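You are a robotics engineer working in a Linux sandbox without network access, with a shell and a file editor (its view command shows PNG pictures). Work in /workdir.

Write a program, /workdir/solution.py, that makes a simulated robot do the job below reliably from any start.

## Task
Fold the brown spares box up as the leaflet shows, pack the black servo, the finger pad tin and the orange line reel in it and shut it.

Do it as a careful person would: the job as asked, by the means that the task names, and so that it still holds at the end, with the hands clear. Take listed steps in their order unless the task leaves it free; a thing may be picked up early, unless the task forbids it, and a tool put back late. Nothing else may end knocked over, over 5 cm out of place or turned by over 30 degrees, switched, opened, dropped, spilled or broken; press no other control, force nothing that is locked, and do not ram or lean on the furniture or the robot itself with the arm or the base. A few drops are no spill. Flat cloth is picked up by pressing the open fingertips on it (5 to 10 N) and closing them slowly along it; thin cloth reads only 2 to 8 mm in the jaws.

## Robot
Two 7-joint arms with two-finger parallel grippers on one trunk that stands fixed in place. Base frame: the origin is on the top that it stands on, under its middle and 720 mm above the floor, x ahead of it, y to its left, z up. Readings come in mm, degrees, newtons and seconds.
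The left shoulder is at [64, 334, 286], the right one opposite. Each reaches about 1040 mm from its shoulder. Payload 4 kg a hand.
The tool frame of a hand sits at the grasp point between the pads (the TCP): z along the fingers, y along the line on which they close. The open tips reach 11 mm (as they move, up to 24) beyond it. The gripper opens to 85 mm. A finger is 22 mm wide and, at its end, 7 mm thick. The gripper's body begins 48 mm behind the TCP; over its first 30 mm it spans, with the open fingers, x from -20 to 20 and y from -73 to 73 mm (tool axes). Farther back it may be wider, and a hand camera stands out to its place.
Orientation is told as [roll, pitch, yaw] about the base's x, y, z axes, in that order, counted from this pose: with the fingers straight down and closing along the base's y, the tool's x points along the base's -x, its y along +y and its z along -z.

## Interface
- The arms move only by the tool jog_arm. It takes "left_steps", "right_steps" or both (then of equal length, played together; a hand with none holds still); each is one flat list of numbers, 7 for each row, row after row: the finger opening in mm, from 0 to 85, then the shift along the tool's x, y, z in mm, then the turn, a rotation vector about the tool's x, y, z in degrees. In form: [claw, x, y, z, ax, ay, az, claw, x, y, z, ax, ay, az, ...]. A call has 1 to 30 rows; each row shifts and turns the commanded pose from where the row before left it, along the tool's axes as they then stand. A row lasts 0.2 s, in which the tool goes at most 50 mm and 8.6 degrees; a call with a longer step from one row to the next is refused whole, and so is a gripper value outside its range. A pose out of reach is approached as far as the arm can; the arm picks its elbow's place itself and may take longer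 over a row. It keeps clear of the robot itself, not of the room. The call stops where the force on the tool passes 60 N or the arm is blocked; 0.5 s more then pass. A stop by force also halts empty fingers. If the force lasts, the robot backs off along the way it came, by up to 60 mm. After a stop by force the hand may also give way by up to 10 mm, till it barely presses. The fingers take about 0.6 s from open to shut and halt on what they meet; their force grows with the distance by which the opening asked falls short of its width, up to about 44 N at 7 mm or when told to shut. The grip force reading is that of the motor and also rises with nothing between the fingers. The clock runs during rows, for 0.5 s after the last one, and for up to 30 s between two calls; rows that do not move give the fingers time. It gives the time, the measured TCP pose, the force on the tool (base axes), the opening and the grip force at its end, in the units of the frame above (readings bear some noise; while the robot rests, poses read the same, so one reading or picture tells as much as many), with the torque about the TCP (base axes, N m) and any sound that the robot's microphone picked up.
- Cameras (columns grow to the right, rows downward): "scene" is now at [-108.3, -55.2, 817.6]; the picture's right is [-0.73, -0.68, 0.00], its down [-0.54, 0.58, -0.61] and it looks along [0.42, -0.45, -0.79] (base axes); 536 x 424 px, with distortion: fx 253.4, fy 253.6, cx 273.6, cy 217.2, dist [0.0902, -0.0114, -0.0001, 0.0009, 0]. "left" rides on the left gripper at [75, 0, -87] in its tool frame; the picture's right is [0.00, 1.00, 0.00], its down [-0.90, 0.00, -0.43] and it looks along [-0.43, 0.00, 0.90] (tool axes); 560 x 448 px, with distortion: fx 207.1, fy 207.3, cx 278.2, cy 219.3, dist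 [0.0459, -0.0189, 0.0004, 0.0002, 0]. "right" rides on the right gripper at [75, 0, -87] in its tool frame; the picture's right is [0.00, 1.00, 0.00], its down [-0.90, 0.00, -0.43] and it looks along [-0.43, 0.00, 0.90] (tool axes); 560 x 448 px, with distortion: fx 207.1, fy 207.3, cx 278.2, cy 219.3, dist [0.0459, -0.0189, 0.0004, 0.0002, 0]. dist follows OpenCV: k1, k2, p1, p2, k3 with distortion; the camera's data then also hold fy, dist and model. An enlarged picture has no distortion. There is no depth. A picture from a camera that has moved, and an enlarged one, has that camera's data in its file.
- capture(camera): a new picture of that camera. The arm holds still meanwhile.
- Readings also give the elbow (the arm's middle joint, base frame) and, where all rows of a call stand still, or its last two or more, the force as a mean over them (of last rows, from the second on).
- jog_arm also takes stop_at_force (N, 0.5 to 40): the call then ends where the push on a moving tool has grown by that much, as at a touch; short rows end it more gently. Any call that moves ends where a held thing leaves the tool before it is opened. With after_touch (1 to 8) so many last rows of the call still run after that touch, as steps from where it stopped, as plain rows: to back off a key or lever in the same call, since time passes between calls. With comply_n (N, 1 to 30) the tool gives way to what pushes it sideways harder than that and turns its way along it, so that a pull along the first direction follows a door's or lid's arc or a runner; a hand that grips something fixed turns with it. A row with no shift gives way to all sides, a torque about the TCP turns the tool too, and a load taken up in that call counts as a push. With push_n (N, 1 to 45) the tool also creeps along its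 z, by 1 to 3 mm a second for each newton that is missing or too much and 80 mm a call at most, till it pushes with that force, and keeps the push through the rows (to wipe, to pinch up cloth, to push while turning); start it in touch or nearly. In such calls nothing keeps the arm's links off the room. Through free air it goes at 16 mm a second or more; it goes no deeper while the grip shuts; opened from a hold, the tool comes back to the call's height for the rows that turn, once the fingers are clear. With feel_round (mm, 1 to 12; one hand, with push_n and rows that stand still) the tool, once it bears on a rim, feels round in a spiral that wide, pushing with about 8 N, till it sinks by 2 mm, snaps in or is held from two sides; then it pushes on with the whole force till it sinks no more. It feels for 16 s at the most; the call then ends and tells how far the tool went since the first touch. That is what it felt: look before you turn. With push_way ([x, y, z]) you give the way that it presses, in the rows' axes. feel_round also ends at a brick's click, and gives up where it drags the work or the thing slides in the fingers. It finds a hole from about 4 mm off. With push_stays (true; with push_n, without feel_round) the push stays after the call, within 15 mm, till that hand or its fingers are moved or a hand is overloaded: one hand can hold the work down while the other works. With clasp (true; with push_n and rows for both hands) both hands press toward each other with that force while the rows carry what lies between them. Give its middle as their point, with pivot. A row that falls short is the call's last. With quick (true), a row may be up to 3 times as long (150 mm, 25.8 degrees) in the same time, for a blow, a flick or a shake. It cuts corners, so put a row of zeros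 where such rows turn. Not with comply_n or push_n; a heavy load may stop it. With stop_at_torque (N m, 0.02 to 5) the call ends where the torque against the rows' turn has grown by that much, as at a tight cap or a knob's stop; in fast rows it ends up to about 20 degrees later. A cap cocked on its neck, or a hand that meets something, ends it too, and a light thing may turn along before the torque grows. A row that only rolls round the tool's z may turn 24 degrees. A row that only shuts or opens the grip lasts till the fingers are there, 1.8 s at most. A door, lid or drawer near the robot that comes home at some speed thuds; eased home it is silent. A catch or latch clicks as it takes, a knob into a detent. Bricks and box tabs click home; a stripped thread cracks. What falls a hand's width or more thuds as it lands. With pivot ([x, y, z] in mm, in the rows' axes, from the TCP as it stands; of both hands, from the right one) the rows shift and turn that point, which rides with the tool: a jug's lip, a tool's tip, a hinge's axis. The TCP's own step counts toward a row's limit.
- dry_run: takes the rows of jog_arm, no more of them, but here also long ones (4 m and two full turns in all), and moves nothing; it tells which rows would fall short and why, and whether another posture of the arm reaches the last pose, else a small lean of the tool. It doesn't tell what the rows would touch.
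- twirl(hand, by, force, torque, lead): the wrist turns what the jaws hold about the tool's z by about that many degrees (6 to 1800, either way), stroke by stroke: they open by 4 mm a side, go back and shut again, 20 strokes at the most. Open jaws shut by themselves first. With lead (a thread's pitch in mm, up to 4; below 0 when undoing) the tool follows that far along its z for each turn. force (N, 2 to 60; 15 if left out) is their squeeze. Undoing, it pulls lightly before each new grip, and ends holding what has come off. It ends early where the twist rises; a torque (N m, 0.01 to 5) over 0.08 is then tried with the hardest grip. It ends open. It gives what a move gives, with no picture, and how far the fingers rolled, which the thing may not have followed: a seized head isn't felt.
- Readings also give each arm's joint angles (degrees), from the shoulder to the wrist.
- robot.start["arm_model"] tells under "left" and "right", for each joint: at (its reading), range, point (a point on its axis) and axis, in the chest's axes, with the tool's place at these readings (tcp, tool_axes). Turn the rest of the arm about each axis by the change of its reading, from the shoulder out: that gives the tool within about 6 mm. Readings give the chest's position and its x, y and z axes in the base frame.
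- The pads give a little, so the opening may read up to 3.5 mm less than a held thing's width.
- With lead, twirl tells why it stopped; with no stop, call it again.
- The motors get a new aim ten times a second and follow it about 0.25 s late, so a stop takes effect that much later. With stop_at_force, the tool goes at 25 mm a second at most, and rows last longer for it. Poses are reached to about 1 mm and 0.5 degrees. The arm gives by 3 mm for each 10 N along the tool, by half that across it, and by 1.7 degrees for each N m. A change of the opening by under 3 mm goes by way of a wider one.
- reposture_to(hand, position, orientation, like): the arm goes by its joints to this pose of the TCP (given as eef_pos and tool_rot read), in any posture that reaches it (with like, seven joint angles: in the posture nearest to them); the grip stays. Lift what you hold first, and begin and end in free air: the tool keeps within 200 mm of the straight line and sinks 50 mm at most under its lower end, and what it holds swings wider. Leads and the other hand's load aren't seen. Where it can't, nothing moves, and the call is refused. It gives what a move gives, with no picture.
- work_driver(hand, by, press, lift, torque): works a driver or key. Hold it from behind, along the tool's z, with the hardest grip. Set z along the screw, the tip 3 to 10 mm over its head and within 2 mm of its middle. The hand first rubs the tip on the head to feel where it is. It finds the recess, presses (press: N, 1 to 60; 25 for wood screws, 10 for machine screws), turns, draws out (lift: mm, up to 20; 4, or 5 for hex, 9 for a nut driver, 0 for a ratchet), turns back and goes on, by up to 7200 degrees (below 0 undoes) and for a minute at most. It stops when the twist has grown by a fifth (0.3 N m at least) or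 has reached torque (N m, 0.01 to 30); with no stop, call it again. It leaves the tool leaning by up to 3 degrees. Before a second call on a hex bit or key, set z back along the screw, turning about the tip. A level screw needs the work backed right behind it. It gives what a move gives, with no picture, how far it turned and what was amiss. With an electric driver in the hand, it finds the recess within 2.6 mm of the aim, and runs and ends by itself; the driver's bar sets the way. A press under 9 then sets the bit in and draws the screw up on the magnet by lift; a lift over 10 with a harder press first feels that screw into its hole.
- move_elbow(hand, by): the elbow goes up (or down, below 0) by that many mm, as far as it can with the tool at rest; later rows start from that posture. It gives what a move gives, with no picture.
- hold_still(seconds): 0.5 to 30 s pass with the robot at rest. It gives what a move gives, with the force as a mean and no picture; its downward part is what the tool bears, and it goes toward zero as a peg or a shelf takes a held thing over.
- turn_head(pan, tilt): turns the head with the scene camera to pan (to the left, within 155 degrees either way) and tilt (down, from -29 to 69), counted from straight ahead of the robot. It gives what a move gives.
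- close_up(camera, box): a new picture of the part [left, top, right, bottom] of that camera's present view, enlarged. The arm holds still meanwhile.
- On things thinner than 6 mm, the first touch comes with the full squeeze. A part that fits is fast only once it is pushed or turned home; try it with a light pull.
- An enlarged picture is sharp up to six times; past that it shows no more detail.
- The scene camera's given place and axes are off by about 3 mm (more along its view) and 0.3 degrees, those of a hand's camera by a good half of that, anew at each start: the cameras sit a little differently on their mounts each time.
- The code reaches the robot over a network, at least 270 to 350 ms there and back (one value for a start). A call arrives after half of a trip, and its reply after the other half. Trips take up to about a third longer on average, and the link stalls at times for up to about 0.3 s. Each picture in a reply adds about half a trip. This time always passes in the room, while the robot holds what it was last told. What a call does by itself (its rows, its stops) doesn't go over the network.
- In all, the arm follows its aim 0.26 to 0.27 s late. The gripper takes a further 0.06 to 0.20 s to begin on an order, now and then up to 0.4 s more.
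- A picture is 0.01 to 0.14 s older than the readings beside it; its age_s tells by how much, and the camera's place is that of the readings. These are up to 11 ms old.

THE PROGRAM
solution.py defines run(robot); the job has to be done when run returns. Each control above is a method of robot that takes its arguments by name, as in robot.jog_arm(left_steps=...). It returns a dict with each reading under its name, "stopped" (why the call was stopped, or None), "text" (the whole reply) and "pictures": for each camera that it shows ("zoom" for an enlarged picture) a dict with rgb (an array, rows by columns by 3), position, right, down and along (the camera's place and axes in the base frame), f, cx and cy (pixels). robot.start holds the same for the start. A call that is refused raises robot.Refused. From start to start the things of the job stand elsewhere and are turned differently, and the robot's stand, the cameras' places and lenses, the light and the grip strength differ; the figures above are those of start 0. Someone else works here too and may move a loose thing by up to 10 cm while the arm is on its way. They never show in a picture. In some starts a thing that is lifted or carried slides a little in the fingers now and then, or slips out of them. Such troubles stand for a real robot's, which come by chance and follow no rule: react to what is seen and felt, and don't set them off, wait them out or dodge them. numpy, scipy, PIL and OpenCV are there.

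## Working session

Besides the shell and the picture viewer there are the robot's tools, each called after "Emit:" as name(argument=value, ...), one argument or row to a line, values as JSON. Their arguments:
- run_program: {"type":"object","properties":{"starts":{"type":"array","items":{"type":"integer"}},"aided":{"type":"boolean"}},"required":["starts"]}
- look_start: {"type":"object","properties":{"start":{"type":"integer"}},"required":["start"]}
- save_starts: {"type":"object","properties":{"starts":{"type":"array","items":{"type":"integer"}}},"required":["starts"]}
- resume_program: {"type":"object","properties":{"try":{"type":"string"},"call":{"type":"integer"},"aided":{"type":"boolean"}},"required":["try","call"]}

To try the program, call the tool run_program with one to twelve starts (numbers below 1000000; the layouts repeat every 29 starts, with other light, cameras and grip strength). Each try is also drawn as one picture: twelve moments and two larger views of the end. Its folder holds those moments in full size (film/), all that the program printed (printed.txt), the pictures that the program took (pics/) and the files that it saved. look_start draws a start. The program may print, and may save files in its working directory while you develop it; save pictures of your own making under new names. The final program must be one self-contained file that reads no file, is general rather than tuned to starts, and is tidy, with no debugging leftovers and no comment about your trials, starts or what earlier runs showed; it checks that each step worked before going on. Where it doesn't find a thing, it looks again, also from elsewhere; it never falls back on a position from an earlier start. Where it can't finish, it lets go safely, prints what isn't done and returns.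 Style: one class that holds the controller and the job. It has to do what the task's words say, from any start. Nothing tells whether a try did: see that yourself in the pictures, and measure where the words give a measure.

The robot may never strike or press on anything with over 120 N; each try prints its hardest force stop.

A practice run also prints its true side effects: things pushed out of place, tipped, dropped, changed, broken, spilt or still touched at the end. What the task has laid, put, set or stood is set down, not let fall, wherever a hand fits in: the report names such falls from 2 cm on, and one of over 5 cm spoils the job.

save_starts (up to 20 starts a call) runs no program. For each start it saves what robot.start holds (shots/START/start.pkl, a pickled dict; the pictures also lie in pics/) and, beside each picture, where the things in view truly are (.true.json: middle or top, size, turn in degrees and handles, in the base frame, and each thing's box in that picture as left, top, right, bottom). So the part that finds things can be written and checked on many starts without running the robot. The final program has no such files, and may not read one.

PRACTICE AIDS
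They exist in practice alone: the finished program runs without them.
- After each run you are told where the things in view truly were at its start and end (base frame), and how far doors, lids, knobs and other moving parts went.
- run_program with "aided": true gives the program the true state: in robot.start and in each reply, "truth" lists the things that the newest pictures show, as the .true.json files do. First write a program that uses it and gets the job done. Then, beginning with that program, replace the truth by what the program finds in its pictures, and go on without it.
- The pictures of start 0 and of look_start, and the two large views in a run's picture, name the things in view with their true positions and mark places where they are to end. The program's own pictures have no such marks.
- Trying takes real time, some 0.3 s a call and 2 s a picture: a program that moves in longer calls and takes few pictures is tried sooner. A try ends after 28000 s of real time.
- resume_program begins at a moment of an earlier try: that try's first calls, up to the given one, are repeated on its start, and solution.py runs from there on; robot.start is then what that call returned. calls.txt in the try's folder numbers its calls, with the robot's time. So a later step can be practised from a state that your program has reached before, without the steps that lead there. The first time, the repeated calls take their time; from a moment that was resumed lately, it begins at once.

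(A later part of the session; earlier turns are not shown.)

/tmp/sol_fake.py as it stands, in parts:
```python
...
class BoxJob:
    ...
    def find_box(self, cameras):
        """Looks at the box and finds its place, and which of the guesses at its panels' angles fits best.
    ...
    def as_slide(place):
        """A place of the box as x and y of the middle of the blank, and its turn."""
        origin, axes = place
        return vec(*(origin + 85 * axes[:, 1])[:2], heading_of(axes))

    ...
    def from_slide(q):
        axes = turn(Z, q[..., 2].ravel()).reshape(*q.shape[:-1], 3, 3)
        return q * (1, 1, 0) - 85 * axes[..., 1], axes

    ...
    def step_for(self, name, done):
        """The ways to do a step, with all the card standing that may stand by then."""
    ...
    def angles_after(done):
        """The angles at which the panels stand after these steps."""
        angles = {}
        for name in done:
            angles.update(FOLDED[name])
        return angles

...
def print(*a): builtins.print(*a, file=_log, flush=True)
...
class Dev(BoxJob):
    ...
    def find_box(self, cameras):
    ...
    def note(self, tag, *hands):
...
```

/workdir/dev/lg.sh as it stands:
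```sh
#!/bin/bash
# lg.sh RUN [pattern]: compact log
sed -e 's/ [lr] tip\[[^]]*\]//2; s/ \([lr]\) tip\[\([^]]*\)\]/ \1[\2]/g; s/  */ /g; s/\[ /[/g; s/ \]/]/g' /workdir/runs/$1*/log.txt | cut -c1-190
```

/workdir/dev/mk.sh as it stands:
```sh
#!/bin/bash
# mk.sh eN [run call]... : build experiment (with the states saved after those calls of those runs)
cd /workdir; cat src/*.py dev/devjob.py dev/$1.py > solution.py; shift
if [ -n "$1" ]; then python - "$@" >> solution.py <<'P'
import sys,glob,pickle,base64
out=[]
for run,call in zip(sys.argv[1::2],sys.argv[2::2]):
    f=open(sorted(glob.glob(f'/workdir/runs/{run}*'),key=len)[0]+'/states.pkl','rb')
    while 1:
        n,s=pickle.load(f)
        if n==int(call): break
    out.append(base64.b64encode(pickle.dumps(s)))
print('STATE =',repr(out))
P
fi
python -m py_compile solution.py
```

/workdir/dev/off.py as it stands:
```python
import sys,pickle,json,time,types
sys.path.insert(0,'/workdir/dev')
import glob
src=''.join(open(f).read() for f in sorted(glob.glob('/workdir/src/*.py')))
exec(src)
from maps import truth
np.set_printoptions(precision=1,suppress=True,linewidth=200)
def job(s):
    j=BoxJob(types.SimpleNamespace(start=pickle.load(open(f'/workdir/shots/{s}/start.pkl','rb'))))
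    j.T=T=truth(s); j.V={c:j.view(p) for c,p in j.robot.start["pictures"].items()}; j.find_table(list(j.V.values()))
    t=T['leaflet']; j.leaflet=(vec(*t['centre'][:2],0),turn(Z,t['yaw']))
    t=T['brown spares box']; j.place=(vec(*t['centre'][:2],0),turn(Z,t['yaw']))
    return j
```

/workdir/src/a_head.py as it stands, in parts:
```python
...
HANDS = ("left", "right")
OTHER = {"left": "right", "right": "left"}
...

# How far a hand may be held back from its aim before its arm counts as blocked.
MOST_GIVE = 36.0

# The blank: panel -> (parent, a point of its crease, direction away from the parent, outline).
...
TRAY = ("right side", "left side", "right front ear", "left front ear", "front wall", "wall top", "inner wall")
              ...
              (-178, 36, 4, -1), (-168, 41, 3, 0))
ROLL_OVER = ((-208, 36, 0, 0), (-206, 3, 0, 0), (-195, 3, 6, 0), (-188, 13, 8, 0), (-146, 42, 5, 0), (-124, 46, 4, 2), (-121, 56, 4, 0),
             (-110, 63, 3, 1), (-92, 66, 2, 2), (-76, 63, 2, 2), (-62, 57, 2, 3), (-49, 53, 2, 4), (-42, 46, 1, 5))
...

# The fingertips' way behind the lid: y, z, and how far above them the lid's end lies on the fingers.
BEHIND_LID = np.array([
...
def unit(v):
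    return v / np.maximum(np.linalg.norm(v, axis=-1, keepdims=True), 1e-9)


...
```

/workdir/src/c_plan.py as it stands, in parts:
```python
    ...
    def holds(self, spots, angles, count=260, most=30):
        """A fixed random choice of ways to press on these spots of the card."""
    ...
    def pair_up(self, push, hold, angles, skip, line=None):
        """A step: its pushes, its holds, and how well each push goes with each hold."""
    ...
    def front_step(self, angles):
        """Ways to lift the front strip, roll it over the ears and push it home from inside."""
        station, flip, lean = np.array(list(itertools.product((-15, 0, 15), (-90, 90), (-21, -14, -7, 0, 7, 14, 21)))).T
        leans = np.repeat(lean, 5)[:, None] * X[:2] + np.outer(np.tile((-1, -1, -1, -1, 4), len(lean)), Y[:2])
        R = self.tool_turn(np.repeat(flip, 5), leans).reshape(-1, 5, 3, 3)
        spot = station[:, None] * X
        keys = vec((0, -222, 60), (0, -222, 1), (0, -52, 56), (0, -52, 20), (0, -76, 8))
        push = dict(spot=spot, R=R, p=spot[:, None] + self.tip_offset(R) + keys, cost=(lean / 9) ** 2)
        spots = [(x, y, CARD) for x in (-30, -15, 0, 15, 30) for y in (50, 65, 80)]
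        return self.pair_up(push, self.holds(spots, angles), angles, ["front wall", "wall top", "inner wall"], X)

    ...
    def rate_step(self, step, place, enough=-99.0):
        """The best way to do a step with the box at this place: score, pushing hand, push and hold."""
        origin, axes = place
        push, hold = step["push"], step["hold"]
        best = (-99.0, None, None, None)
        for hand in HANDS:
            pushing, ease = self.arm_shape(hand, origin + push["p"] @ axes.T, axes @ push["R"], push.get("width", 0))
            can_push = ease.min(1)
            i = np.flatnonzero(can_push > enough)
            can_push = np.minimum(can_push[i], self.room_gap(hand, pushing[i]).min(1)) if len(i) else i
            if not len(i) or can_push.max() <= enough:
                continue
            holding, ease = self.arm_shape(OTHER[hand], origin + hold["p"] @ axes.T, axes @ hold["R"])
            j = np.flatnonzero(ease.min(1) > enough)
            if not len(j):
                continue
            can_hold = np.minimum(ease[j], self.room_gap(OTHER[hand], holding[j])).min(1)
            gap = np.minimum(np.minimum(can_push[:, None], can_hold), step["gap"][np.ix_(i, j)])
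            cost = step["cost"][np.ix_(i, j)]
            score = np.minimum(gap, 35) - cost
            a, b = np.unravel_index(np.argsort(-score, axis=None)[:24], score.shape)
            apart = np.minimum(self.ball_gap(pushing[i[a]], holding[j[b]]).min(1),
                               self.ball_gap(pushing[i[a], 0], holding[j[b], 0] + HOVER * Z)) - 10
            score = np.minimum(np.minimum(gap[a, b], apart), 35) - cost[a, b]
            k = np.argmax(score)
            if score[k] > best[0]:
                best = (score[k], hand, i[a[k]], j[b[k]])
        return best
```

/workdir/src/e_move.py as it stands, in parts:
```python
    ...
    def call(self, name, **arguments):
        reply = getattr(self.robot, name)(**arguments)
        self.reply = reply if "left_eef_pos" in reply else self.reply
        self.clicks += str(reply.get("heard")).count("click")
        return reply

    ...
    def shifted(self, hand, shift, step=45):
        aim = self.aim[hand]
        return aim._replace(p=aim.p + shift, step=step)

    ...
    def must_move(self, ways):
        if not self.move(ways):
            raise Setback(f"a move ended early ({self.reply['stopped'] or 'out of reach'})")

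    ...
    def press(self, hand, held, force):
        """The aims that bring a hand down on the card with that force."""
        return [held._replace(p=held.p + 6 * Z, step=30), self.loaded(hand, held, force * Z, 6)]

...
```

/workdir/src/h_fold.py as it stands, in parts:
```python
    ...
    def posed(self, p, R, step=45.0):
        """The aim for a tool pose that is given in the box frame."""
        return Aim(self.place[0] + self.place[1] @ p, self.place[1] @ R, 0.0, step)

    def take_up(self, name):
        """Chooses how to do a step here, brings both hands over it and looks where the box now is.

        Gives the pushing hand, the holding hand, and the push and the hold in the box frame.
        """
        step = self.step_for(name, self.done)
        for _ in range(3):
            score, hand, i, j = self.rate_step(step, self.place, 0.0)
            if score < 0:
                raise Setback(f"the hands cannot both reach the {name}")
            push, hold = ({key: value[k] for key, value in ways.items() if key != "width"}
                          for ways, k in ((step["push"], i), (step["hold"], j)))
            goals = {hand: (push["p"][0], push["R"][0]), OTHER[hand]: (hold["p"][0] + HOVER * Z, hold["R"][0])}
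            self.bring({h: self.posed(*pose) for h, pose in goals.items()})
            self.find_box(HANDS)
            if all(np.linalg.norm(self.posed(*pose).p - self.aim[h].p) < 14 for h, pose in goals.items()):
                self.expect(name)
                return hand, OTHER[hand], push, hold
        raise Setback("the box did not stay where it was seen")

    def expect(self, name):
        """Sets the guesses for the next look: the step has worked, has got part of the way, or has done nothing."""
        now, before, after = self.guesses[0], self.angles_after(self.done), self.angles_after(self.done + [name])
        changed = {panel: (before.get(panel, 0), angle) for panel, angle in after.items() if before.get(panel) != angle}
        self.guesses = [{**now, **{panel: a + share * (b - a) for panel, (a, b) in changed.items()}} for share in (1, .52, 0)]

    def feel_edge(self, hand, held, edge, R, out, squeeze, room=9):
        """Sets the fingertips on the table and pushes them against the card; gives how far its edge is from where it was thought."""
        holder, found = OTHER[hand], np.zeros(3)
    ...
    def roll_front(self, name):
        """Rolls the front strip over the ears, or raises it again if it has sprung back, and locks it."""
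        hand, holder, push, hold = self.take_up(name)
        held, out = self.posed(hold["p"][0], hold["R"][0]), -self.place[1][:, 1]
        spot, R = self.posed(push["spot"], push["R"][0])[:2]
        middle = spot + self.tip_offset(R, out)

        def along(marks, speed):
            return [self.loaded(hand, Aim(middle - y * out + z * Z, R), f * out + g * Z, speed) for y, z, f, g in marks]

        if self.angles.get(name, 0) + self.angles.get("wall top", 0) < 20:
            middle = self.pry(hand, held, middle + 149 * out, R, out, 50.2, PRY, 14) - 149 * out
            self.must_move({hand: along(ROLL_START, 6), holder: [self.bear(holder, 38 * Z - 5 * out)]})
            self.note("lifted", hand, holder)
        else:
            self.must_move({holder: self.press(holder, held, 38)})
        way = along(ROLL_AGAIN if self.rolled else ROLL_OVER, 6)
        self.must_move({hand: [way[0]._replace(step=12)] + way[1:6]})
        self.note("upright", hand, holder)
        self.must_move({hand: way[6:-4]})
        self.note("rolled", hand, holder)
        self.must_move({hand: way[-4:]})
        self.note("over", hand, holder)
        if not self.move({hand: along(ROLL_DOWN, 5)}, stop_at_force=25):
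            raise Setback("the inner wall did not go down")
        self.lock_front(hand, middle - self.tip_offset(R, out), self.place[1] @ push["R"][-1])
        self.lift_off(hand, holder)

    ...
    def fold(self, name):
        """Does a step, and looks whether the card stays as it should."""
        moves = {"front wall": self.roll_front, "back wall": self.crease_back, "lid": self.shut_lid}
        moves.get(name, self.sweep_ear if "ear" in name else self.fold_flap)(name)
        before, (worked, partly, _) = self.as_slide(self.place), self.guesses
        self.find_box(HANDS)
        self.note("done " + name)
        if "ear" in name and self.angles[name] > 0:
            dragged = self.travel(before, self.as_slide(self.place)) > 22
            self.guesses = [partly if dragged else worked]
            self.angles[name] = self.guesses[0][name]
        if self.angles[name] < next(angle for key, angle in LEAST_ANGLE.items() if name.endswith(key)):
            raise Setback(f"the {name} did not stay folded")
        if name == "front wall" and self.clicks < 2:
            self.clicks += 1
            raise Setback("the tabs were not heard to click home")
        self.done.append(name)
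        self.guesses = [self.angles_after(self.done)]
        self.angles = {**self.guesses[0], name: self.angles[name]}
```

Emit:
resume_program(
  try="047_start15",
  call=166,
  aided=true,
)

```text
start 15: the program ran to its end; ended at 568 s after 51 calls; force stops 0; side effects: none; picture: runs/053_start15/film.png
truly, at the start (base frame, mm): brown spares box middle [242.0, -196.0, 2.0], turned 78.0 degrees; black servo middle [244.0, -458.0, 10.0], turned -44.0 degrees; brown spares box inside top [240.0, -196.0, 3.0], turned 78.0 degrees; finger pad tin middle [419.0, -571.0, 10.0], turned 59.0 degrees; orange line reel middle [443.0, -476.0, 10.0], turned 94.0 degrees; leaflet middle [425.0, 27.0, 133.0], turned -45.0 degrees; brown spares box right front ear middle [386.0, -108.0, 2.0], turned to -0.0 degrees (shut 90.0, open 0.0); brown spares box right side middle [266.0, -82.0, 2.0], turned to 0.0 degrees (shut 90.0, open 0.0); brown spares box inner wall middle [415.0, -233.0, 2.0], turned to 0.0 degrees (shut 90.0, open 0.0); brown spares box wall top middle [388.0, -227.0, 2.0], turned to -0.0 degrees (shut 90.0, open 0.0); brown spares box left front ear middle [337.0, -335.0, 2.0], turned to -0.0 degrees (shut 90.0, open 0.0); brown spares box front wall middle [360.0, -221.0, 2.0], turned to -0.0 degrees (shut 90.0, open 0.0); brown spares box right back ear middle [148.0, -57.0, 2.0], turned to 0.0 degrees (shut 90.0, open 0.0); brown spares box left side middle [218.0, -310.0, 2.0], turned to 0.0 degrees (shut 90.0, open 0.0); brown spares box back wall middle [123.0, -171.0, 2.0], turned to -0.0 degrees (shut 90.0, open 0.0); brown spares box right lid wing middle [29.0, -42.0, 2.0], turned to 0.0 degrees (shut 90.0,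 open 0.0)
truly, at the end (base frame, mm): brown spares box middle [515.0, -357.0, 2.0], turned 82.0 degrees; black servo middle [457.0, -668.0, 10.0], turned -32.0 degrees; brown spares box inside top [514.0, -356.0, 3.0], turned 82.0 degrees; finger pad tin middle [372.0, -610.0, 10.0], turned 58.0 degrees; orange line reel middle [582.0, -670.0, 10.0], turned 95.0 degrees; brown spares box inner wall middle [670.0, -379.0, 42.0], turned to 6.4 degrees (shut 90.0, open 0.0); brown spares box left back ear middle [409.0, -414.0, 32.0], turned to 82.3 degrees (shut 90.0, open 0.0); brown spares box left front ear middle [601.0, -440.0, 33.0], turned to 83.8 degrees (shut 90.0, open 0.0); brown spares box wall top middle [660.0, -378.0, 17.0], turned to 48.8 degrees (shut 90.0, open 0.0); brown spares box front wall middle [635.0, -374.0, 8.0], turned to 14.1 degrees (shut 90.0, open 0.0); brown spares box right back ear middle [429.0, -277.0, 28.0], turned to 82.9 degrees (shut 90.0, open 0.0); brown spares box right front ear middle [621.0, -307.0, 28.0], turned to 81.0 degrees (shut 90.0, open 0.0); brown spares box back wall middle [395.0, -339.0, 2.0], turned to 0.0 degrees (shut 90.0, open 0.0); brown spares box left side middle [501.0, -454.0, 25.0], turned to 74.5 degrees (shut 90.0, open 0.0); brown spares box right side middle [529.0, -264.0, 26.0], turned to 85.7 degrees (shut 90.0, open 0.0); brown spares box lid middle [281.0, -323.0, 2.0], turned to -0.0 degrees (shut 90.0, open 0.0)
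truly, parts that move: brown spares box right front ear turns from 90 (shut) to 0 (open) degrees: -0 at the start, -0 to 81.1 on the way, 81 at the end; brown spares box right side turns from 90 (shut) to 0 (open) degrees: 0 at the start, 0 to 85.7 on the way, 85.7 at the end; brown spares box inner wall turns from 90 (shut) to 0 (open) degrees: 0 at the start, 0 to 20.5 on the way, 6.4 at the end; brown spares box wall top turns from 90 (shut) to 0 (open) degrees: -0 at the start, -0 to 91.2 on the way, 48.8 at the end; brown spares box left front ear turns from 90 (shut) to 0 (open) degrees: -0 at the start, -0 to 83.9 on the way, 83.8 at the end; brown spares box front wall turns from 90 (shut) to 0 (open) degrees: -0 at the start, -0 to 36.4 on the way, 14.1 at the end; brown spares box right back ear turns from 90 (shut) to 0 (open) degrees: 0 at the start, 0 to 83 on the way, 82.9 at the end; brown spares box left side turns from 90 (shut) to 0 (open) degrees: 0 at the start, 0 to 74.5 on the way, 74.5 at the end
```

```bash
cd /workdir; dev/lg.sh 053
```

```text
170 418 box [434.6 -348.4 82.1] moved 48.1 err [0.1 0.3] 0.1 
175 431 box [436.6 -349.4 81.4] moved 2.9 err [-1.5 -1.9] -0.6 
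175 431 STEP FW 12 right at [-3. -222.] -90 [-7, -1] hold [7. 67.] 179 [17, 5]
176 436 . down: r[1.1 -218.9 0.1] e[1 -1 4] F[0 2 5] e[-6 -4 33] F[5 4 29] | RFE81 LS74 LBE82 
177 438 . push: r[0.8 -207.8 0.1] e[0 -5 7] F[-1 -7 5] e[-10 0 33] F[3 7 30] | 
178 440 . push: r[0.9 -207.8 0.3] e[0 -8 7] F[0 -14 2] e[-10 0 33] F[2 7 30] | 
179 444 . pried: r[0.4 -198.1 30.7] e[0 -9 9] F[-2 -12 4] e[-10 0 33] F[2 7 31] | IW19 WT18 
180 450 . lifted: r[0.3 -178.3 44.1] e[0 -4 4] F[0 -5 1] e[-10 -3 34] F[2 6 30] | WT40 FW6 
181 456 . upright: r[0.5 -132. 46.4] e[0 -2 3] F[1 -4 1] e[-10 -3 34] F[2 5 29] | IW17 WT91 FW24 
182 460 . rolled: r[0.7 -99.7 64.3] e[1 -1 0] F[0 -1 0] e[-10 -3 34] F[1 4 28] | IW7 WT46 FW7 
183 463 . over: r[0.9 -49.2 41.6] e[1 -1 0] F[0 0 1] e[-10 -3 34] F[0 4 28] | 
185 467 . home 2: r[1.4 -53.9 5.1] e[1 -1 0] F[0 0 1] e[-9 -6 33] F[1 2 29] | 
186 468 . home 12: r[-0.3 -64.2 7.4] e[0 -1 0] F[1 0 0] e[-8 -10 33] F[1 -3 27] | 
187 470 . home 18: r[-0.3 -78. 10.] e[0 0 1] F[1 0 -1] e[-8 -11 33] F[0 -4 26] | 
188 473 . home 18: r[1.1 -86.7 6.1] e[2 0 0] F[-1 1 1] e[-7 -11 33] F[0 -5 26] | 
189 474 . home 4: r[0.6 -90.2 5.5] e[1 -1 0] F[1 0 0] e[-9 -9 33] F[-1 -3 27] | 
190 478 . top: r[-0.1 -100.1 33.7] e[0 -1 -1] F[0 0 0] e[-9 -7 34] F[-1 0 27] | 
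193 481 box [425.6 -345.4 81.6] moved 11.7 err [-0.6 7.3] -0.4 LBE90/82 FW18/7 WT20/46
193 481 . done front wall: | | box [1. -7.] 0.4 
 in fold
193 481 . setback: the front wall did not stay folded: | | box [1. -7.] 0.4 
195 481 box [425.6 -345.4 81.6] moved 0.0 err [-0.6 7.3] -0.4 LBE90/82 FW20/7 WT15/46
199 509 box [429.6 -346.4 81.3] moved 4.2 err [-1.4 3.2] -0.7 FW26/7 WT4/46
199 509 STEP FW 17 right at [-3. -222.] -90 [-7, -1] hold [-5. 72.] 176 [24, 16]
201 520 . upright: r[0.9 -136. 46.2] e[1 -3 2] F[-1 -5 2] e[-8 -4 32] F[3 4 28] | IW12 WT91 FW36 | box [2. -4.] 0.7 
202 523 . rolled: r[0.8 -102. 65.1] e[1 0 0] F[0 0 0] e[-8 -4 32] F[3 3 26] | IW6 WT49 FW15 | box [2. -4.] 0.7 
203 526 . over: r[0.4 -51.8 42.] e[1 0 -1] F[0 0 -1] e[-8 -4 32] F[4 3 27] | | box [1. -4.] 0.7 
205 529 . home 2: r[0.8 -57.8 5.3] e[1 -2 -1] F[0 0 -1] e[-10 -6 34] F[1 0 26] | | box [1. -4.] 0.7 
206 531 . home 12: r[-0.7 -68.4 7.6] e[0 -1 -1] F[1 0 0] e[-9 -8 33] F[1 -1 26] | | box [1. -4.] 0.7 
207 533 . home 18: r[-0.8 -83.1 8.5] e[0 -1 -1] F[1 -1 0] e[-8 -11 33] F[-1 -4 24] | | box [1. -4.] 0.7 
208 535 . home 18: r[0. -92.6 6.4] e[1 -1 -1] F[2 0 0] e[-8 -12 33] F[1 -5 24] | | box [1. -4.] 0.7 
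209 536 . home 4: r[0.1 -97.1 5.4] e[0 -2 -1] F[0 1 0] e[-9 -8 33] F[-1 -2 26] | | box [1. -4.] 0.7 
210 540 . top: r[-0.3 -107.1 34.8] e[0 -1 -1] F[-1 0 0] e[-10 -7 33] F[1 -1 27] | | box [1. -4.] 0.7 
213 543 box [445.6 -347.4 81.6] moved 16.0 err [-1.7 -14.] -0.4 RFE88/81 WT36/49 IW39/6
213 543 . done front wall: | | box [2. 14.] 0.4 
 in fold
213 543 . setback: the front wall did not stay folded: | | box [2. 14.] 0.4 
217 568 box [461.5 -349.5 81.5] moved 16.1 WIDE err [-1.6 -30.1] -0.5 RFE88/81 FW46/14 WT36/49 IW46/6
END 567.8 ['left back ear'] 
```

```bash
cd /workdir; python - <<'P'
p='src/a_head.py'; s=open(p).read()
a=s.index('ROLL_OVER ='); b=s.index('# The fingertips\' way behind')
s=s[:a]+'''ROLL_OVER = ((-208, 36, 0, 0), (-206, 3, 0, 0), (-195, 3, 6, 0), (-188, 13, 8, 0), (-172, 23, 6, 0), (-145, 33, 6, 0), (-136, 46, 5, 0),
             (-124, 56, 4, 0), (-108, 64, 3, 1), (-92, 69, 3, 1), (-74, 71, 2, 2), (-56, 70, 2, 2), (-44, 66, 1, 3), (-38, 54, 1, 4))
ROLL_AGAIN = ((-175, 50, 0, 0), (-160, 25, 0, 0), (-130, 30, 2, 0), (-115, 38, 3, 0), (-103, 46, 3, 0), (-101, 51, 3, 0), (-96, 55, 3, 2),
              (-88, 56, 3, 5), (-76, 55, 3, 5), (-62, 54, 2, 5), (-48, 52, 1, 5), (-42, 46, 0, 5))
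ROLL_DOWN = ((-38, 38, 0, 5), (-41, 22, -2, 4), (-42, 12, -2, 2))

# The angles of front wall, wall top and inner wall to which the strip springs back from a roll that has failed.
SPRUNG = ((8, 40, 8), (45, 32, 14), (48, 52, 38))

'''+s[b:]
open(p,'w').write(s)
p='src/h_fold.py'; s=open(p).read()
s=s.replace('''for share in (1, .52, 0)]
''','''for share in (1, .52, 0)]
        if name == "front wall":
            self.guesses[1:2] = [{**self.guesses[1], **dict(zip(TRAY[4:], angles))} for angles in SPRUNG]
''')
s=s.replace("before, (worked, partly, _) = self.as_slide(self.place), self.guesses","before, (worked, partly, *_) = self.as_slide(self.place), self.guesses")
s=s.replace("self.must_move({hand: way[6:-4]})","self.must_move({hand: way[6:-2]})").replace("self.must_move({hand: way[-4:]})","self.must_move({hand: way[-2:]})")
open(p,'w').write(s)
P
bash dev/mk.sh e22 047_start15 166 047_start3 154
```

```text
(no output)
```

Emit:
resume_program(
  try="047_start15",
  call=166,
  aided=true,
)

```text
start 15: the program ran to its end; ended at 524 s after 45 calls; force stops 0; side effects: none; picture: runs/054_start15/film.png
truly, at the start (base frame, mm): brown spares box middle [242.0, -196.0, 2.0], turned 78.0 degrees; black servo middle [244.0, -458.0, 10.0], turned -44.0 degrees; brown spares box inside top [240.0, -196.0, 3.0], turned 78.0 degrees; finger pad tin middle [419.0, -571.0, 10.0], turned 59.0 degrees; orange line reel middle [443.0, -476.0, 10.0], turned 94.0 degrees; leaflet middle [425.0, 27.0, 133.0], turned -45.0 degrees; brown spares box right front ear middle [386.0, -108.0, 2.0], turned to -0.0 degrees (shut 90.0, open 0.0); brown spares box right side middle [266.0, -82.0, 2.0], turned to 0.0 degrees (shut 90.0, open 0.0);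 brown spares box inner wall middle [415.0, -233.0, 2.0], turned to 0.0 degrees (shut 90.0, open 0.0); brown spares box wall top middle [388.0, -227.0, 2.0], turned to -0.0 degrees (shut 90.0, open 0.0); brown spares box left front ear middle [337.0, -335.0, 2.0], turned to -0.0 degrees (shut 90.0, open 0.0); brown spares box front wall middle [360.0, -221.0, 2.0], turned to -0.0 degrees (shut 90.0, open 0.0); brown spares box right back ear middle [148.0, -57.0, 2.0], turned to 0.0 degrees (shut 90.0, open 0.0); brown spares box left side middle [218.0, -310.0, 2.0], turned to 0.0 degrees (shut 90.0, open 0.0); brown spares box back wall middle [123.0, -171.0, 2.0], turned to -0.0 degrees (shut 90.0, open 0.0); brown spares box right lid wing middle [29.0, -42.0, 2.0], turned to 0.0 degrees (shut 90.0, open 0.0)
truly, at the end (base frame, mm): brown spares box middle [519.0, -361.0, 2.0], turned 82.0 degrees; black servo middle [457.0, -668.0, 10.0], turned -32.0 degrees; brown spares box inside top [518.0, -361.0, 3.0], turned 82.0 degrees; finger pad tin middle [372.0, -610.0, 10.0], turned 58.0 degrees; orange line reel middle [582.0, -670.0, 10.0], turned 95.0 degrees; brown spares box inner wall middle [620.0, -375.0, 58.0], turned to 52.8 degrees (shut 90.0, open 0.0); brown spares box right back ear middle [434.0, -279.0, 31.0], turned to 82.8 degrees (shut 90.0, open 0.0); brown spares box left back ear middle [414.0, -416.0, 31.0], turned to 82.2 degrees (shut 90.0, open 0.0); brown spares box wall top middle [642.0, -378.0, 45.0], turned to 48.3 degrees (shut 90.0, open 0.0); brown spares box back wall middle [399.0, -344.0, 2.0], turned to 0.2 degrees (shut 90.0, open 0.0); brown spares box front wall middle [629.0, -377.0, 22.0], turned to 54.8 degrees (shut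 90.0, open 0.0); brown spares box right front ear middle [624.0, -307.0, 31.0], turned to 83.9 degrees (shut 90.0, open 0.0); brown spares box left front ear middle [605.0, -442.0, 31.0], turned to 84.7 degrees (shut 90.0, open 0.0); brown spares box right side middle [533.0, -266.0, 26.0], turned to 78.6 degrees (shut 90.0, open 0.0); brown spares box left side middle [506.0, -457.0, 26.0], turned to 78.4 degrees (shut 90.0, open 0.0); brown spares box lid middle [285.0, -328.0, 2.0], turned to -0.2 degrees (shut 90.0, open 0.0)
truly, parts that move: brown spares box right front ear turns from 90 (shut) to 0 (open) degrees: -0 at the start, -0 to 144.4 on the way, 83.9 at the end; brown spares box right side turns from 90 (shut) to 0 (open) degrees: 0 at the start, 0 to 90 on the way, 78.6 at the end; brown spares box inner wall turns from 90 (shut) to 0 (open) degrees: 0 at the start, 0 to 104.6 on the way, 52.8 at the end; brown spares box wall top turns from 90 (shut) to 0 (open) degrees: -0 at the start, -0 to 96.7 on the way, 48.3 at the end; brown spares box left front ear turns from 90 (shut) to 0 (open) degrees: -0 at the start, -0 to 144.3 on the way, 84.7 at the end; brown spares box front wall turns from 90 (shut) to 0 (open) degrees: -0 at the start, -0 to 98.8 on the way, 54.8 at the end; brown spares box right back ear turns from 90 (shut) to 0 (open) degrees: 0 at the start, 0 to 83 on the way, 82.8 at the end; brown spares box left side turns from 90 (shut) to 0 (open) degrees: 0 at the start, 0 to 90 on the way, 78.4 at the end
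```

```bash
cd /workdir; dev/lg.sh 054
```

```text
170 418 box [434.1 -347.9 81.9] moved 47.5 err [0.3 0.8] -0.1 
175 430 box [436.1 -348.9 81.6] moved 2.5 err [-0.9 -1.3] -0.4 
175 430 STEP FW 12 right at [-3. -222.] -90 [-7, -1] hold [7. 67.] 179 [17, 5]
177 437 . down: r[-0.5 -219. 0.2] e[0 -1 6] F[-1 2 6] e[-7 -5 33] F[4 4 28] | RFE81 LS74 LBE82 
178 439 . push: r[-0.1 -209.4 0.] e[0 -7 9] F[0 -6 6] e[-10 -1 34] F[2 6 30] | 
179 441 . push: r[-0.1 -209.3 0.1] e[-1 -8 9] F[1 -11 4] e[-10 -2 34] F[2 6 29] | 
180 444 . pried: r[-0.1 -200.9 30.3] e[-1 -10 8] F[0 -14 5] e[-11 -1 34] F[2 7 30] | IW15 WT18 FW2 
181 450 . lifted: r[-0.6 -178.6 43.2] e[-1 -2 3] F[0 -4 2] e[-11 -3 34] F[0 4 29] | IW13 WT52 
182 456 . upright: r[-0.6 -155.4 35.6] e[-1 -4 4] F[0 -5 1] e[-11 -3 34] F[0 4 28] | IW10 WT71 FW12 
183 461 . rolled: r[-0.4 -64.5 69.9] e[0 0 2] F[0 -2 2] e[-11 -3 34] F[0 4 28] | RFE99 RS83 IW6 WT59 LFE106 FW91 LS80 
184 463 . over: r[0.2 -48.7 54.8] e[0 -3 4] F[0 -4 5] e[-11 -4 34] F[-1 3 30] | IW31 LFE108 LS84 
186 467 . home 2: r[0.1 -54.6 5.6] e[0 0 0] F[0 3 0] e[-9 -7 33] F[2 1 28] | RFE90 RS90 IW55 WT96 LFE90 FW88 LS90 
187 469 . home 12: r[-0.5 -60.4 5.] e[0 4 -3] F[1 6 1] e[-9 -10 33] F[0 -4 25] | IW62 
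188 470 . home 18: r[-0.2 -63. 5.4] e[1 10 -4] F[1 15 0] e[-8 -13 33] F[-2 -7 25] | IW64 
189 472 . home 24: r[-0.2 -68.9 6.7] e[1 9 -4] F[1 15 1] e[-6 -15 32] F[-2 -9 23] | IW77 WT86 
190 473 . home 28: r[-0.4 -74.8 7.8] e[1 9 -4] F[2 14 0] e[-6 -16 33] F[-1 -8 23] | IW93 WT77 | box [1. -6.] 0.4 
191 474 . home 30: r[-0.9 -80.1 8.7] e[0 9 -4] F[2 15 0] e[-6 -16 32] F[0 -9 24] | IW103 WT71 | box [0. -7.] 0.4 
192 476 . home 18: r[-1.3 -80.3 9.2] e[-1 2 3] F[1 6 4] e[-7 -13 32] F[-2 -6 24] | IW105 FW90 | box [0. -7.] 0.4 
193 478 . home 4: r[0.3 -76.5 5.4] e[0 0 0] F[0 0 -1] e[-8 -10 33] F[-2 -3 25] | | box [0. -7.] 0.4 
194 483 . top: r[0.8 -79. 37.1] e[1 0 1] F[0 3 4] e[-8 -8 34] F[0 -1 26] | IW84 WT73 FW88 | box [0. -7.] 0.4 
197 486 box [438.6 -348.9 81.4] moved 2.5 err [-1.6 2.2] -0.6 IW38/60
197 486 . done front wall: | RFE84 RS86 IW60 WT54 LFE84 FW50 LS85 
 in fold
197 486 . setback: the front wall did not stay folded: | 
199 486 box [440.1 -348.9 81.6] moved 1.5 err [-1.2 0.7] -0.4 IW46/60
203 503 box [434.6 -347.4 81.6] moved 5.7 err [-0.5 6.3] -0.4 IW38/60
203 503 STEP FW 13 right at [0. -222.] -90 [0, -1] hold [7. 67.] 179 [17, 5]
205 514 . upright: r[-0.4 -114.4 50.3] e[0 -4 0] F[-1 -6 -3] e[-7 -6 34] F[5 3 30] | RFE94 IW58 WT51 LFE94 FW91 | box [1. -6.] 0.4 
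206 516 . rolled: r[1.2 -75.1 55.2] e[1 -4 6] F[-1 -4 5] e[-8 -1 33] F[6 9 32] | RFE144 RS77 IW38 WT43 LFE144 FW99 LS77 lid-1 
207 518 . over: r[1.1 -61.4 55.3] e[1 -9 13] F[0 -8 14] e[-8 -1 33] F[5 9 31] | RFE142 
208 STOP jog_arm stopped in row 6 (right hand): the force on the tool changed by as much as was asked; the commanded pose now l
 in roll_front < fold
208 520 . setback: the inner wall did not go down: | RFE127 RS79 IW48 WT45 LFE128 FW87 lid0 
211 523 box [430.1 -349.4 81.8] moved 5.0 err [-1. 5.7] -0.2 IW38/53
END 522.7 ['left back ear'] RFE84 IW53 WT48 LFE85 FW55
```

```bash
cd /workdir; cat > dev/e23.py <<'P'


def run(robot):
    j = Dev(robot)
    j.done.append('left back ear'); j.done = list(dict.fromkeys(j.done)); j.guesses = [j.angles_after(j.done)]
    try:
        j.find_box(HANDS); j.find_box(HANDS)
        hand, holder, push, hold = j.take_up('front wall')
        held, out = j.posed(hold["p"][0], hold["R"][0]), -j.place[1][:, 1]
        j.must_move({holder: j.press(holder, held, 30)}); j.note('press', holder)
        def pn(n, rows, **k):
            try:
                r = j.call('jog_arm', **{holder + '_steps': [0.] * 7 * rows}, push_n=n, **k); j.note(f'push_n {n} {k}', holder); print('    ', r['text'].split('chest axes')[-1][-330:].replace('\n', ' / '))
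            except robot.Refused as e: print('refused', e)
        pn(45, 10, push_stays=True)
        j.must_move({hand: [j.shifted(hand, 10 * Z, 2)]}); j.note('other moved', holder)
        way = held.R.T @ unit(-Z - .25 * out)
        pn(45, 10, push_stays=True, push_way=[float(x) for x in way])
        j.must_move({hand: [j.shifted(hand, 10 * Z, 2)]}); j.note('other moved', holder)
        for _ in range(4):
            j.call('jog_arm', **{holder + '_steps': [0., *map(float, held.R.T @ (10 * Z)), 0, 0, 0] * 2}); j.aim[holder] = j.shifted(holder, 20 * Z); j.note('up', holder)
    except Exception:
        print(traceback.format_exc())
P
bash dev/mk.sh e23 047_start15 166
```

```text
(no output)
```

Emit:
resume_program(
  try="047_start15",
  call=166,
  aided=true,
)

```text
start 15: the program ran to its end; ended at 446 s after 18 calls; force stops 0; side effects: none; picture: runs/055_start15/film.png
truly, at the start (base frame, mm): brown spares box middle [242.0, -196.0, 2.0], turned 78.0 degrees; black servo middle [244.0, -458.0, 10.0], turned -44.0 degrees; brown spares box inside top [240.0, -196.0, 3.0], turned 78.0 degrees; finger pad tin middle [419.0, -571.0, 10.0], turned 59.0 degrees; orange line reel middle [443.0, -476.0, 10.0], turned 94.0 degrees; leaflet middle [425.0, 27.0, 133.0], turned -45.0 degrees; brown spares box right front ear middle [386.0, -108.0, 2.0], turned to -0.0 degrees (shut 90.0, open 0.0); brown spares box right side middle [266.0, -82.0, 2.0], turned to 0.0 degrees (shut 90.0, open 0.0); brown spares box inner wall middle [415.0, -233.0, 2.0], turned to 0.0 degrees (shut 90.0, open 0.0); brown spares box wall top middle [388.0, -227.0, 2.0], turned to -0.0 degrees (shut 90.0, open 0.0); brown spares box left front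 ear middle [337.0, -335.0, 2.0], turned to -0.0 degrees (shut 90.0, open 0.0); brown spares box front wall middle [360.0, -221.0, 2.0], turned to -0.0 degrees (shut 90.0, open 0.0); brown spares box right back ear middle [148.0, -57.0, 2.0], turned to 0.0 degrees (shut 90.0, open 0.0); brown spares box left side middle [218.0, -310.0, 2.0], turned to 0.0 degrees (shut 90.0, open 0.0); brown spares box back wall middle [123.0, -171.0, 2.0], turned to -0.0 degrees (shut 90.0, open 0.0); brown spares box right lid wing middle [29.0, -42.0, 2.0], turned to 0.0 degrees (shut 90.0, open 0.0)
truly, at the end (base frame, mm): brown spares box middle [524.0, -373.0, 2.0], turned 82.0 degrees; black servo middle [457.0, -668.0, 10.0], turned -32.0 degrees; brown spares box inside top [523.0, -372.0, 3.0], turned 82.0 degrees; orange line reel middle [582.0, -670.0, 10.0], turned 95.0 degrees; brown spares box left back ear middle [418.0, -429.0, 32.0], turned to 82.3 degrees (shut 90.0, open 0.0); brown spares box right back ear middle [438.0, -293.0, 28.0], turned to 82.9 degrees (shut 90.0, open 0.0); brown spares box inner wall middle [699.0, -399.0, 2.0], turned to 0.0 degrees (shut 90.0, open 0.0); brown spares box back wall middle [404.0, -355.0, 2.0], turned to 0.0 degrees (shut 90.0, open 0.0); brown spares box wall top middle [672.0, -395.0, 2.0], turned to 0.0 degrees (shut 90.0, open 0.0); brown spares box front wall middle [644.0, -391.0, 2.0], turned to 0.3 degrees (shut 90.0, open 0.0); brown spares box right side middle [538.0, -280.0, 26.0], turned to 85.6 degrees (shut 90.0, open 0.0); brown spares box left side middle [510.0, -470.0, 25.0], turned to 74.5 degrees (shut 90.0, open 0.0); brown spares box left front ear middle [609.0, -456.0, 33.0], turned to 83.7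 degrees (shut 90.0, open 0.0); brown spares box right front ear middle [630.0, -323.0, 28.0], turned to 81.1 degrees (shut 90.0, open 0.0); brown spares box lid middle [290.0, -338.0, 2.0], turned to -0.0 degrees (shut 90.0, open 0.0); brown spares box left lid wing middle [271.0, -442.0, 2.0], turned to 0.1 degrees (shut 90.0, open 0.0)
truly, parts that move: brown spares box right front ear turns from 90 (shut) to 0 (open) degrees: -0 at the start, -0 to 81.1 on the way, 81.1 at the end; brown spares box right side turns from 90 (shut) to 0 (open) degrees: 0 at the start, 0 to 85.7 on the way, 85.6 at the end; brown spares box inner wall turns from 90 (shut) to 0 (open) degrees: 0 at the start, 0 to 0 on the way, 0 at the end; brown spares box wall top turns from 90 (shut) to 0 (open) degrees: -0 at the start, -0 to -0 on the way, 0 at the end; brown spares box left front ear turns from 90 (shut) to 0 (open) degrees: -0 at the start, -0 to 83.9 on the way, 83.7 at the end; brown spares box front wall turns from 90 (shut) to 0 (open) degrees: -0 at the start, -0 to 0.5 on the way, 0.3 at the end; brown spares box right back ear turns from 90 (shut) to 0 (open) degrees: 0 at the start, 0 to 83 on the way, 82.9 at the end; brown spares box left side turns from 90 (shut) to 0 (open) degrees: 0 at the start, 0 to 74.5 on the way, 74.5 at the end
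```

```bash
cd /workdir; cut -c1-420 runs/055*/log.txt
```

```text
168 411   box [ 435.1 -347.4   81.6] moved 46.3 err [ 0.4 -0.1] -0.4 LS84/74
170 411   box [ 435.1 -347.4   81.6] moved 0.0 err [ 0.4 -0.1] -0.4 LS85/74
175 424   box [ 434.6 -346.9   81.3] moved 1.0 err [0.5 0.5] -0.7 
175 424 STEP FW 13 right at [ -18. -222.] -90 [-7, -1] hold [-8. 72.] -2 [16, 17]
176 429   . press: l tip[-14.1  64.5   5.7] e[-6 -4 29] F[ 4  5 26] | RFE81 LS74 LBE82 
177 STOP jog_arm stopped in row 10 (left hand): the arm was blocked; the commanded pose is now the measured one
177 432   . push_n 45 {'push_stays': True}: l tip[-20.5  58.9   6.5] e[-12 -10  29] F[1 0 4] |  | box [-8. -6.] 0.7  
     : [[1.0, 0.0, 0.0], [0.0, 1.0, 0.0], [0.0, 0.0, 1.0]] / head pan, tilt: [-32.8, 52.0] / stops so far: 1 / stopped in row 10 (left hand): the arm was blocked; the commanded pose is now the measured one
178 434   . other moved: l tip[-20.7  58.7   6.4] e[-12 -10  29] F[1 1 2] |  | box [-8. -7.] 0.7  
179 STOP jog_arm stopped in row 10 (left hand): the arm was blocked; the commanded pose is now the measured one
179 438   . push_n 45 {'push_stays': True, 'push_way': [0.251916574558531, -0.5121705456116444, 0.821108623551456]}: l tip[-25.2  57.4   7.1] e[-16 -11  30] F[-1  1  2] |  | box [-12.  -8.] 0.7  
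     : [[1.0, 0.0, 0.0], [0.0, 1.0, 0.0], [0.0, 0.0, 1.0]] / head pan, tilt: [-32.8, 52.0] / stops so far: 2 / stopped in row 10 (left hand): the arm was blocked; the commanded pose is now the measured one
180 440   . other moved: l tip[-25.2  57.4   6.9] e[-16 -11  29] F[0 1 2] |  | box [-12.  -8.] 0.7  
181 442   . up: l tip[-24.   60.3  24.8] e[-15  -8  27] F[ 1  0 -1] |  | box [-11.  -8.] 0.7  
182 443   . up: l tip[-23.7  61.   46.5] e[-15  -7  29] F[ 1  0 -1] |  | box [-11.  -8.] 0.7  
183 444   . up: l tip[-23.   61.4  66.2] e[-14  -7  29] F[ 0  0 -1] |  | box [-11.  -8.] 0.7  
184 446   . up: l tip[-22.1  63.8  84.9] e[-13  -4  27] F[0 0 0] |  | box [-11.  -8.] 0.7  
```

```bash
cd /workdir; cat /tmp/p.py; cat dev/fake.py | head -60
```

```text
import sys,time; sys.path.insert(0,'/workdir/dev')
import os; os.environ['OMP_NUM_THREADS']='1'; os.environ['OPENBLAS_NUM_THREADS']='1'
from off import *
SH=lambda n: ''.join(w[0] for w in n.split()).upper()
for s in eval(sys.argv[1]):
    j=job(s); t=time.time(); out=f"{s}: {j.as_slide(j.place).round().astype(int).tolist()}"
    q,done=j.as_slide(j.place),[]
    plan=j.plan_work(q,[],12000); pickle.dump(plan,open(f'/tmp/plan{s}.pkl','wb'))
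    for path,names in plan or []:
        q=path[-1]; least=min(j.score_at(n,q,done+names[:k]) for k,n in enumerate(names)); done+=names
        out+=f" > {q.round().astype(int).tolist()}{','.join(map(SH,names))}({least:.0f})"
    print(out.replace(', ',','),'' if plan else 'FAIL',f"{time.time()-t:.0f}s",flush=True)
"""kinematic fake robot for dry tests: python dev/fake.py START"""
import os; os.environ['OMP_NUM_THREADS']=os.environ['OPENBLAS_NUM_THREADS']='1'
import sys,pickle,json,os,copy,numpy as np
sys.path.insert(0,'/workdir/dev')
from maps import truth
from scipy.spatial.transform import Rotation as Rot
DOWN=np.diag([-1.,1,-1])
class Fake:
    class Refused(Exception): pass
    def __init__(s,n):
        s.start=pickle.load(open(f'/workdir/shots/{n}/start.pkl','rb')); T=truth(n); s.start['truth']=list(T.values()); s.r=dict(s.start); s.r.pop('truth'); s.job=None
    def jog_arm(s,**a):
        s.r=dict(s.r)
        for h in ('left','right'):
            if h+'_steps' in a:
                rows=np.array(a[h+'_steps']).reshape(-1,7); assert len(rows)<=30
                p=np.array(s.r[h+'_eef_pos'],float); R=Rot.from_euler('xyz',s.r[h+'_tool_rot'],degrees=True).as_matrix()@DOWN
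                for r in rows:
                    assert np.linalg.norm(r[1:4])<=50 and np.linalg.norm(r[4:])<=8.6 and 0<=r[0]<=85,r
                    p=p+R@r[1:4]; R=R@Rot.from_rotvec(np.radians(r[4:])).as_matrix()
                s.r[h+'_eef_pos']=list(p); s.r[h+'_tool_rot']=list(Rot.from_matrix(R@DOWN).as_euler('xyz',degrees=True)); s.r[h+'_gripper_width']=r[0]
        s.r['time']+=.9+.2*len(rows); return s.r
    def __getattr__(s,n): return lambda **a:s.r
if __name__=='__main__':
  os.environ['OMP_NUM_THREADS']='1'
  for n in eval(sys.argv[1]):
    os.makedirs(f'/tmp/fake{n}',exist_ok=True); os.chdir(f'/tmp/fake{n}'); g={}; exec(open(os.environ.get('SOL','/workdir/solution.py')).read(),g)
    F=Fake(n)
    if 'STATE' in g:
        import base64; st=pickle.loads(base64.b64decode(g['STATE'][0]))
        for h,(p,R,*_) in st['aim'].items():
            for d in (F.r,F.start): d[h+'_eef_pos']=list(p); d[h+'_tool_rot']=list(Rot.from_matrix(R@DOWN).as_euler('xyz',degrees=True))
    print('==',n,end=' '); g['run'](F); sys.stdout.flush()
```

```bash
cd /workdir; python - <<'P'
p='src/c_plan.py'; s=open(p).read()
s=s.replace('''            j = np.flatnonzero(ease.min(1) > enough)
''','''            span = np.linalg.norm((holding[:, :, 0] - self.shoulder[OTHER[hand]])[..., :2], axis=-1)
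            ease = np.minimum(ease, (hold.get("firm", np.inf) - span) / 3)
            j = np.flatnonzero(ease.min(1) > enough)
''')
s=s.replace('''        return self.pair_up(push, self.holds(spots, angles), angles, ["front wall", "wall top", "inner wall"], X)''','''        hold = dict(self.holds(spots, angles), firm=FIRM_REACH)
        return self.pair_up(push, hold, angles, ["front wall", "wall top", "inner wall"], X)''')
open(p,'w').write(s)
p='src/a_head.py'; s=open(p).read()
s=s.replace('''# How far a hand may be held back from its aim before its arm counts as blocked.
MOST_GIVE = 36.0
''','''# How far a hand may be held back from its aim before its arm counts as blocked,
# and how far from its shoulder it can still press hard within that.
MOST_GIVE, FIRM_REACH = 36.0, 700.0
''')
open(p,'w').write(s)
p='src/h_fold.py'; s=open(p).read()
s=s.replace('''if key != "width"}''','''if np.ndim(value)}''')
open(p,'w').write(s)
p='/tmp/p.py'; s=open(p).read()
s=s.replace('''done+=names
''','''done+=names
        for k,n in enumerate(names):
            if n in('front wall','right side','left side'):
                st=j.step_for(n,done[:len(done)-len(names)+k]); pl=j.from_slide(q); _,h,a,b=j.rate_step(st,pl,0.0); o='left' if h=='right' else 'right'
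                out+=f" r{np.linalg.norm((pl[0]+pl[1]@st['hold']['p'][b,0]-j.shoulder[o])[:2]):.0f}"
''')
open(p,'w').write(s)
P
cat dev/off.py | head -30; (timeout 560 python /tmp/p.py "[0,4,6,7,10,11,12,14,15,18,19,22,24,26]" > /tmp/p1.txt &  timeout 560 python /tmp/p.py "[27,28,25,1,2,3,5,8,9,13,16,17,20,21,23]" > /tmp/p2.txt; wait); cat /tmp/p1.txt /tmp/p2.txt | cut -c1-250
```

```text
import sys,pickle,json,time,types
sys.path.insert(0,'/workdir/dev')
import glob
src=''.join(open(f).read() for f in sorted(glob.glob('/workdir/src/*.py')))
exec(src)
from maps import truth
np.set_printoptions(precision=1,suppress=True,linewidth=200)
def job(s):
    j=BoxJob(types.SimpleNamespace(start=pickle.load(open(f'/workdir/shots/{s}/start.pkl','rb'))))
    j.T=T=truth(s); j.V={c:j.view(p) for c,p in j.robot.start["pictures"].items()}; j.find_table(list(j.V.values()))
    t=T['leaflet']; j.leaflet=(vec(*t['centre'][:2],0),turn(Z,t['yaw']))
    t=T['brown spares box']; j.place=(vec(*t['centre'][:2],0),turn(Z,t['yaw']))
    return j
0: [192,-374,76] r272 r781 > [261,-373,76]RS,LS,RFE,LFE,RBE(13) r514 > [217,-142,33]LBE,FW(22) > [264,-334,20]RLW,LLW,LF,BW,L(9)  54s
4: [286,-344,18] r226 r787 > [286,-344,18]RS,LS,RFE,LFE,RBE(14) > [387,-381,69]LBE(20) r650 > [310,-279,60]FW,LF(16) > [425,-332,74]RLW,LLW,BW,L(12)  61s
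6: [182,-236,71] r243 r675 > [259,-327,71]RS,LS,RFE,LFE,RBE(20) r346 > [380,-353,128]LBE,FW,RLW,LLW(13) > [412,-323,61]LF,BW,L(20)  53s
7: [264,-325,40] r238 r739 > [264,-325,40]RS,LS,RFE,LFE,RBE(18) r471 > [201,-126,44]LBE,FW(20) > [295,-316,31]RLW,LLW,LF,BW,L(8)  50s
10: [228,-340,56] r237 r723 > [228,-340,56]RS,LS,RFE,LFE,RBE(17) r479 > [182,-114,41]LBE,FW(22) > [268,-342,16]RLW,LLW,LF,BW,L(13)  51s
11: [150,-142,29] r177 r724 > [262,-289,29]RS,LS,RFE,LFE,RBE(17) r663 > [381,-262,75]LBE,FW,RLW,LLW,LF,BW,L(10)  33s
12: [130,-191,75] r229 r617 > [189,-258,75]RS,LS,RFE,LFE,RBE(15) r667 > [388,-263,76]LBE,FW,RLW,LLW,LF,BW,L(9)  38s
14: [274,-327,15] r217 r769 > [274,-327,15]RS,LS,RFE,LFE,RBE(11) r478 > [177,-134,28]LBE,FW(14) > [261,-375,8]RLW,LLW,LF(13) > [332,-330,42]BW,L(19)  56s
15: [159,-178,78] r337 r731 > [370,-344,78]RS,LS,RFE,LFE,RBE,LBE(13) r660 > [347,-276,67]FW,RLW,LF(11) > [425,-307,62]LLW,BW,L(18)  56s
18: [260,-263,22] r216 r763 > [260,-263,22]RS,LS,RFE,LFE,RBE(14) r496 > [188,-131,36]LBE,FW(21) > [263,-317,23]RLW,LLW,LF,BW,L(10)  48s
27: [193,-375,76] r346 r765 > [370,-381,76]RS,LS,RFE,LFE,RBE,LBE(10) r648 > [314,-276,59]FW,LF(16) > [396,-338,65]RLW,LLW,BW,L(12)  54s
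28: [205,-236,51] r248 r671 > [226,-317,51]RS,LS,RFE,LFE,RBE(18) > [354,-404,71]LBE(20) r659 > [314,-287,56]FW,LF(13) > [385,-359,60]RLW,LLW,BW(9) > [371,-339,61]L(22)  78s
25: [55,-89,-1] FAIL 62s
1: [157,167,17] r527 r309 > [218,-25,17]RS,LS,RFE,RBE(18) r477 > [279,-92,32]LFE,LBE,FW,RLW,LF(13) > [325,-245,29]LLW,BW,L(17)  66s
2: [232,205,-5] r436 r287 > [213,181,-5]RS,LS,RFE,RBE(12) r249 > [241,152,7]LFE,LBE,FW,LF(10) > [260,87,6]LLW(19) > [222,-83,-4]RLW,BW,L(18)  83s
3: [240,282,-5] r403 r282 > [195,171,-5]RS,LS,RFE,RBE(8) r565 > [326,-169,44]LFE,LBE,FW,RLW,LLW,LF,BW(14) > [328,-141,18]L(20)  55s
5: [211,143,-17] r424 > [171,151,-17]RS(21) r348 > [194,4,31]LS,RFE,RBE(20) r539 > [319,-141,50]LFE,LBE,FW,RLW,LLW,LF,BW(16) > [328,-141,18]L(20)  77s
8: [255,232,4] r410 r280 > [209,185,4]RS,LS,RFE,RBE(9) r266 > [267,155,10]LFE,LBE,FW,RLW,LF(9) > [267,17,-3]LLW,BW,L(18)  50s
```

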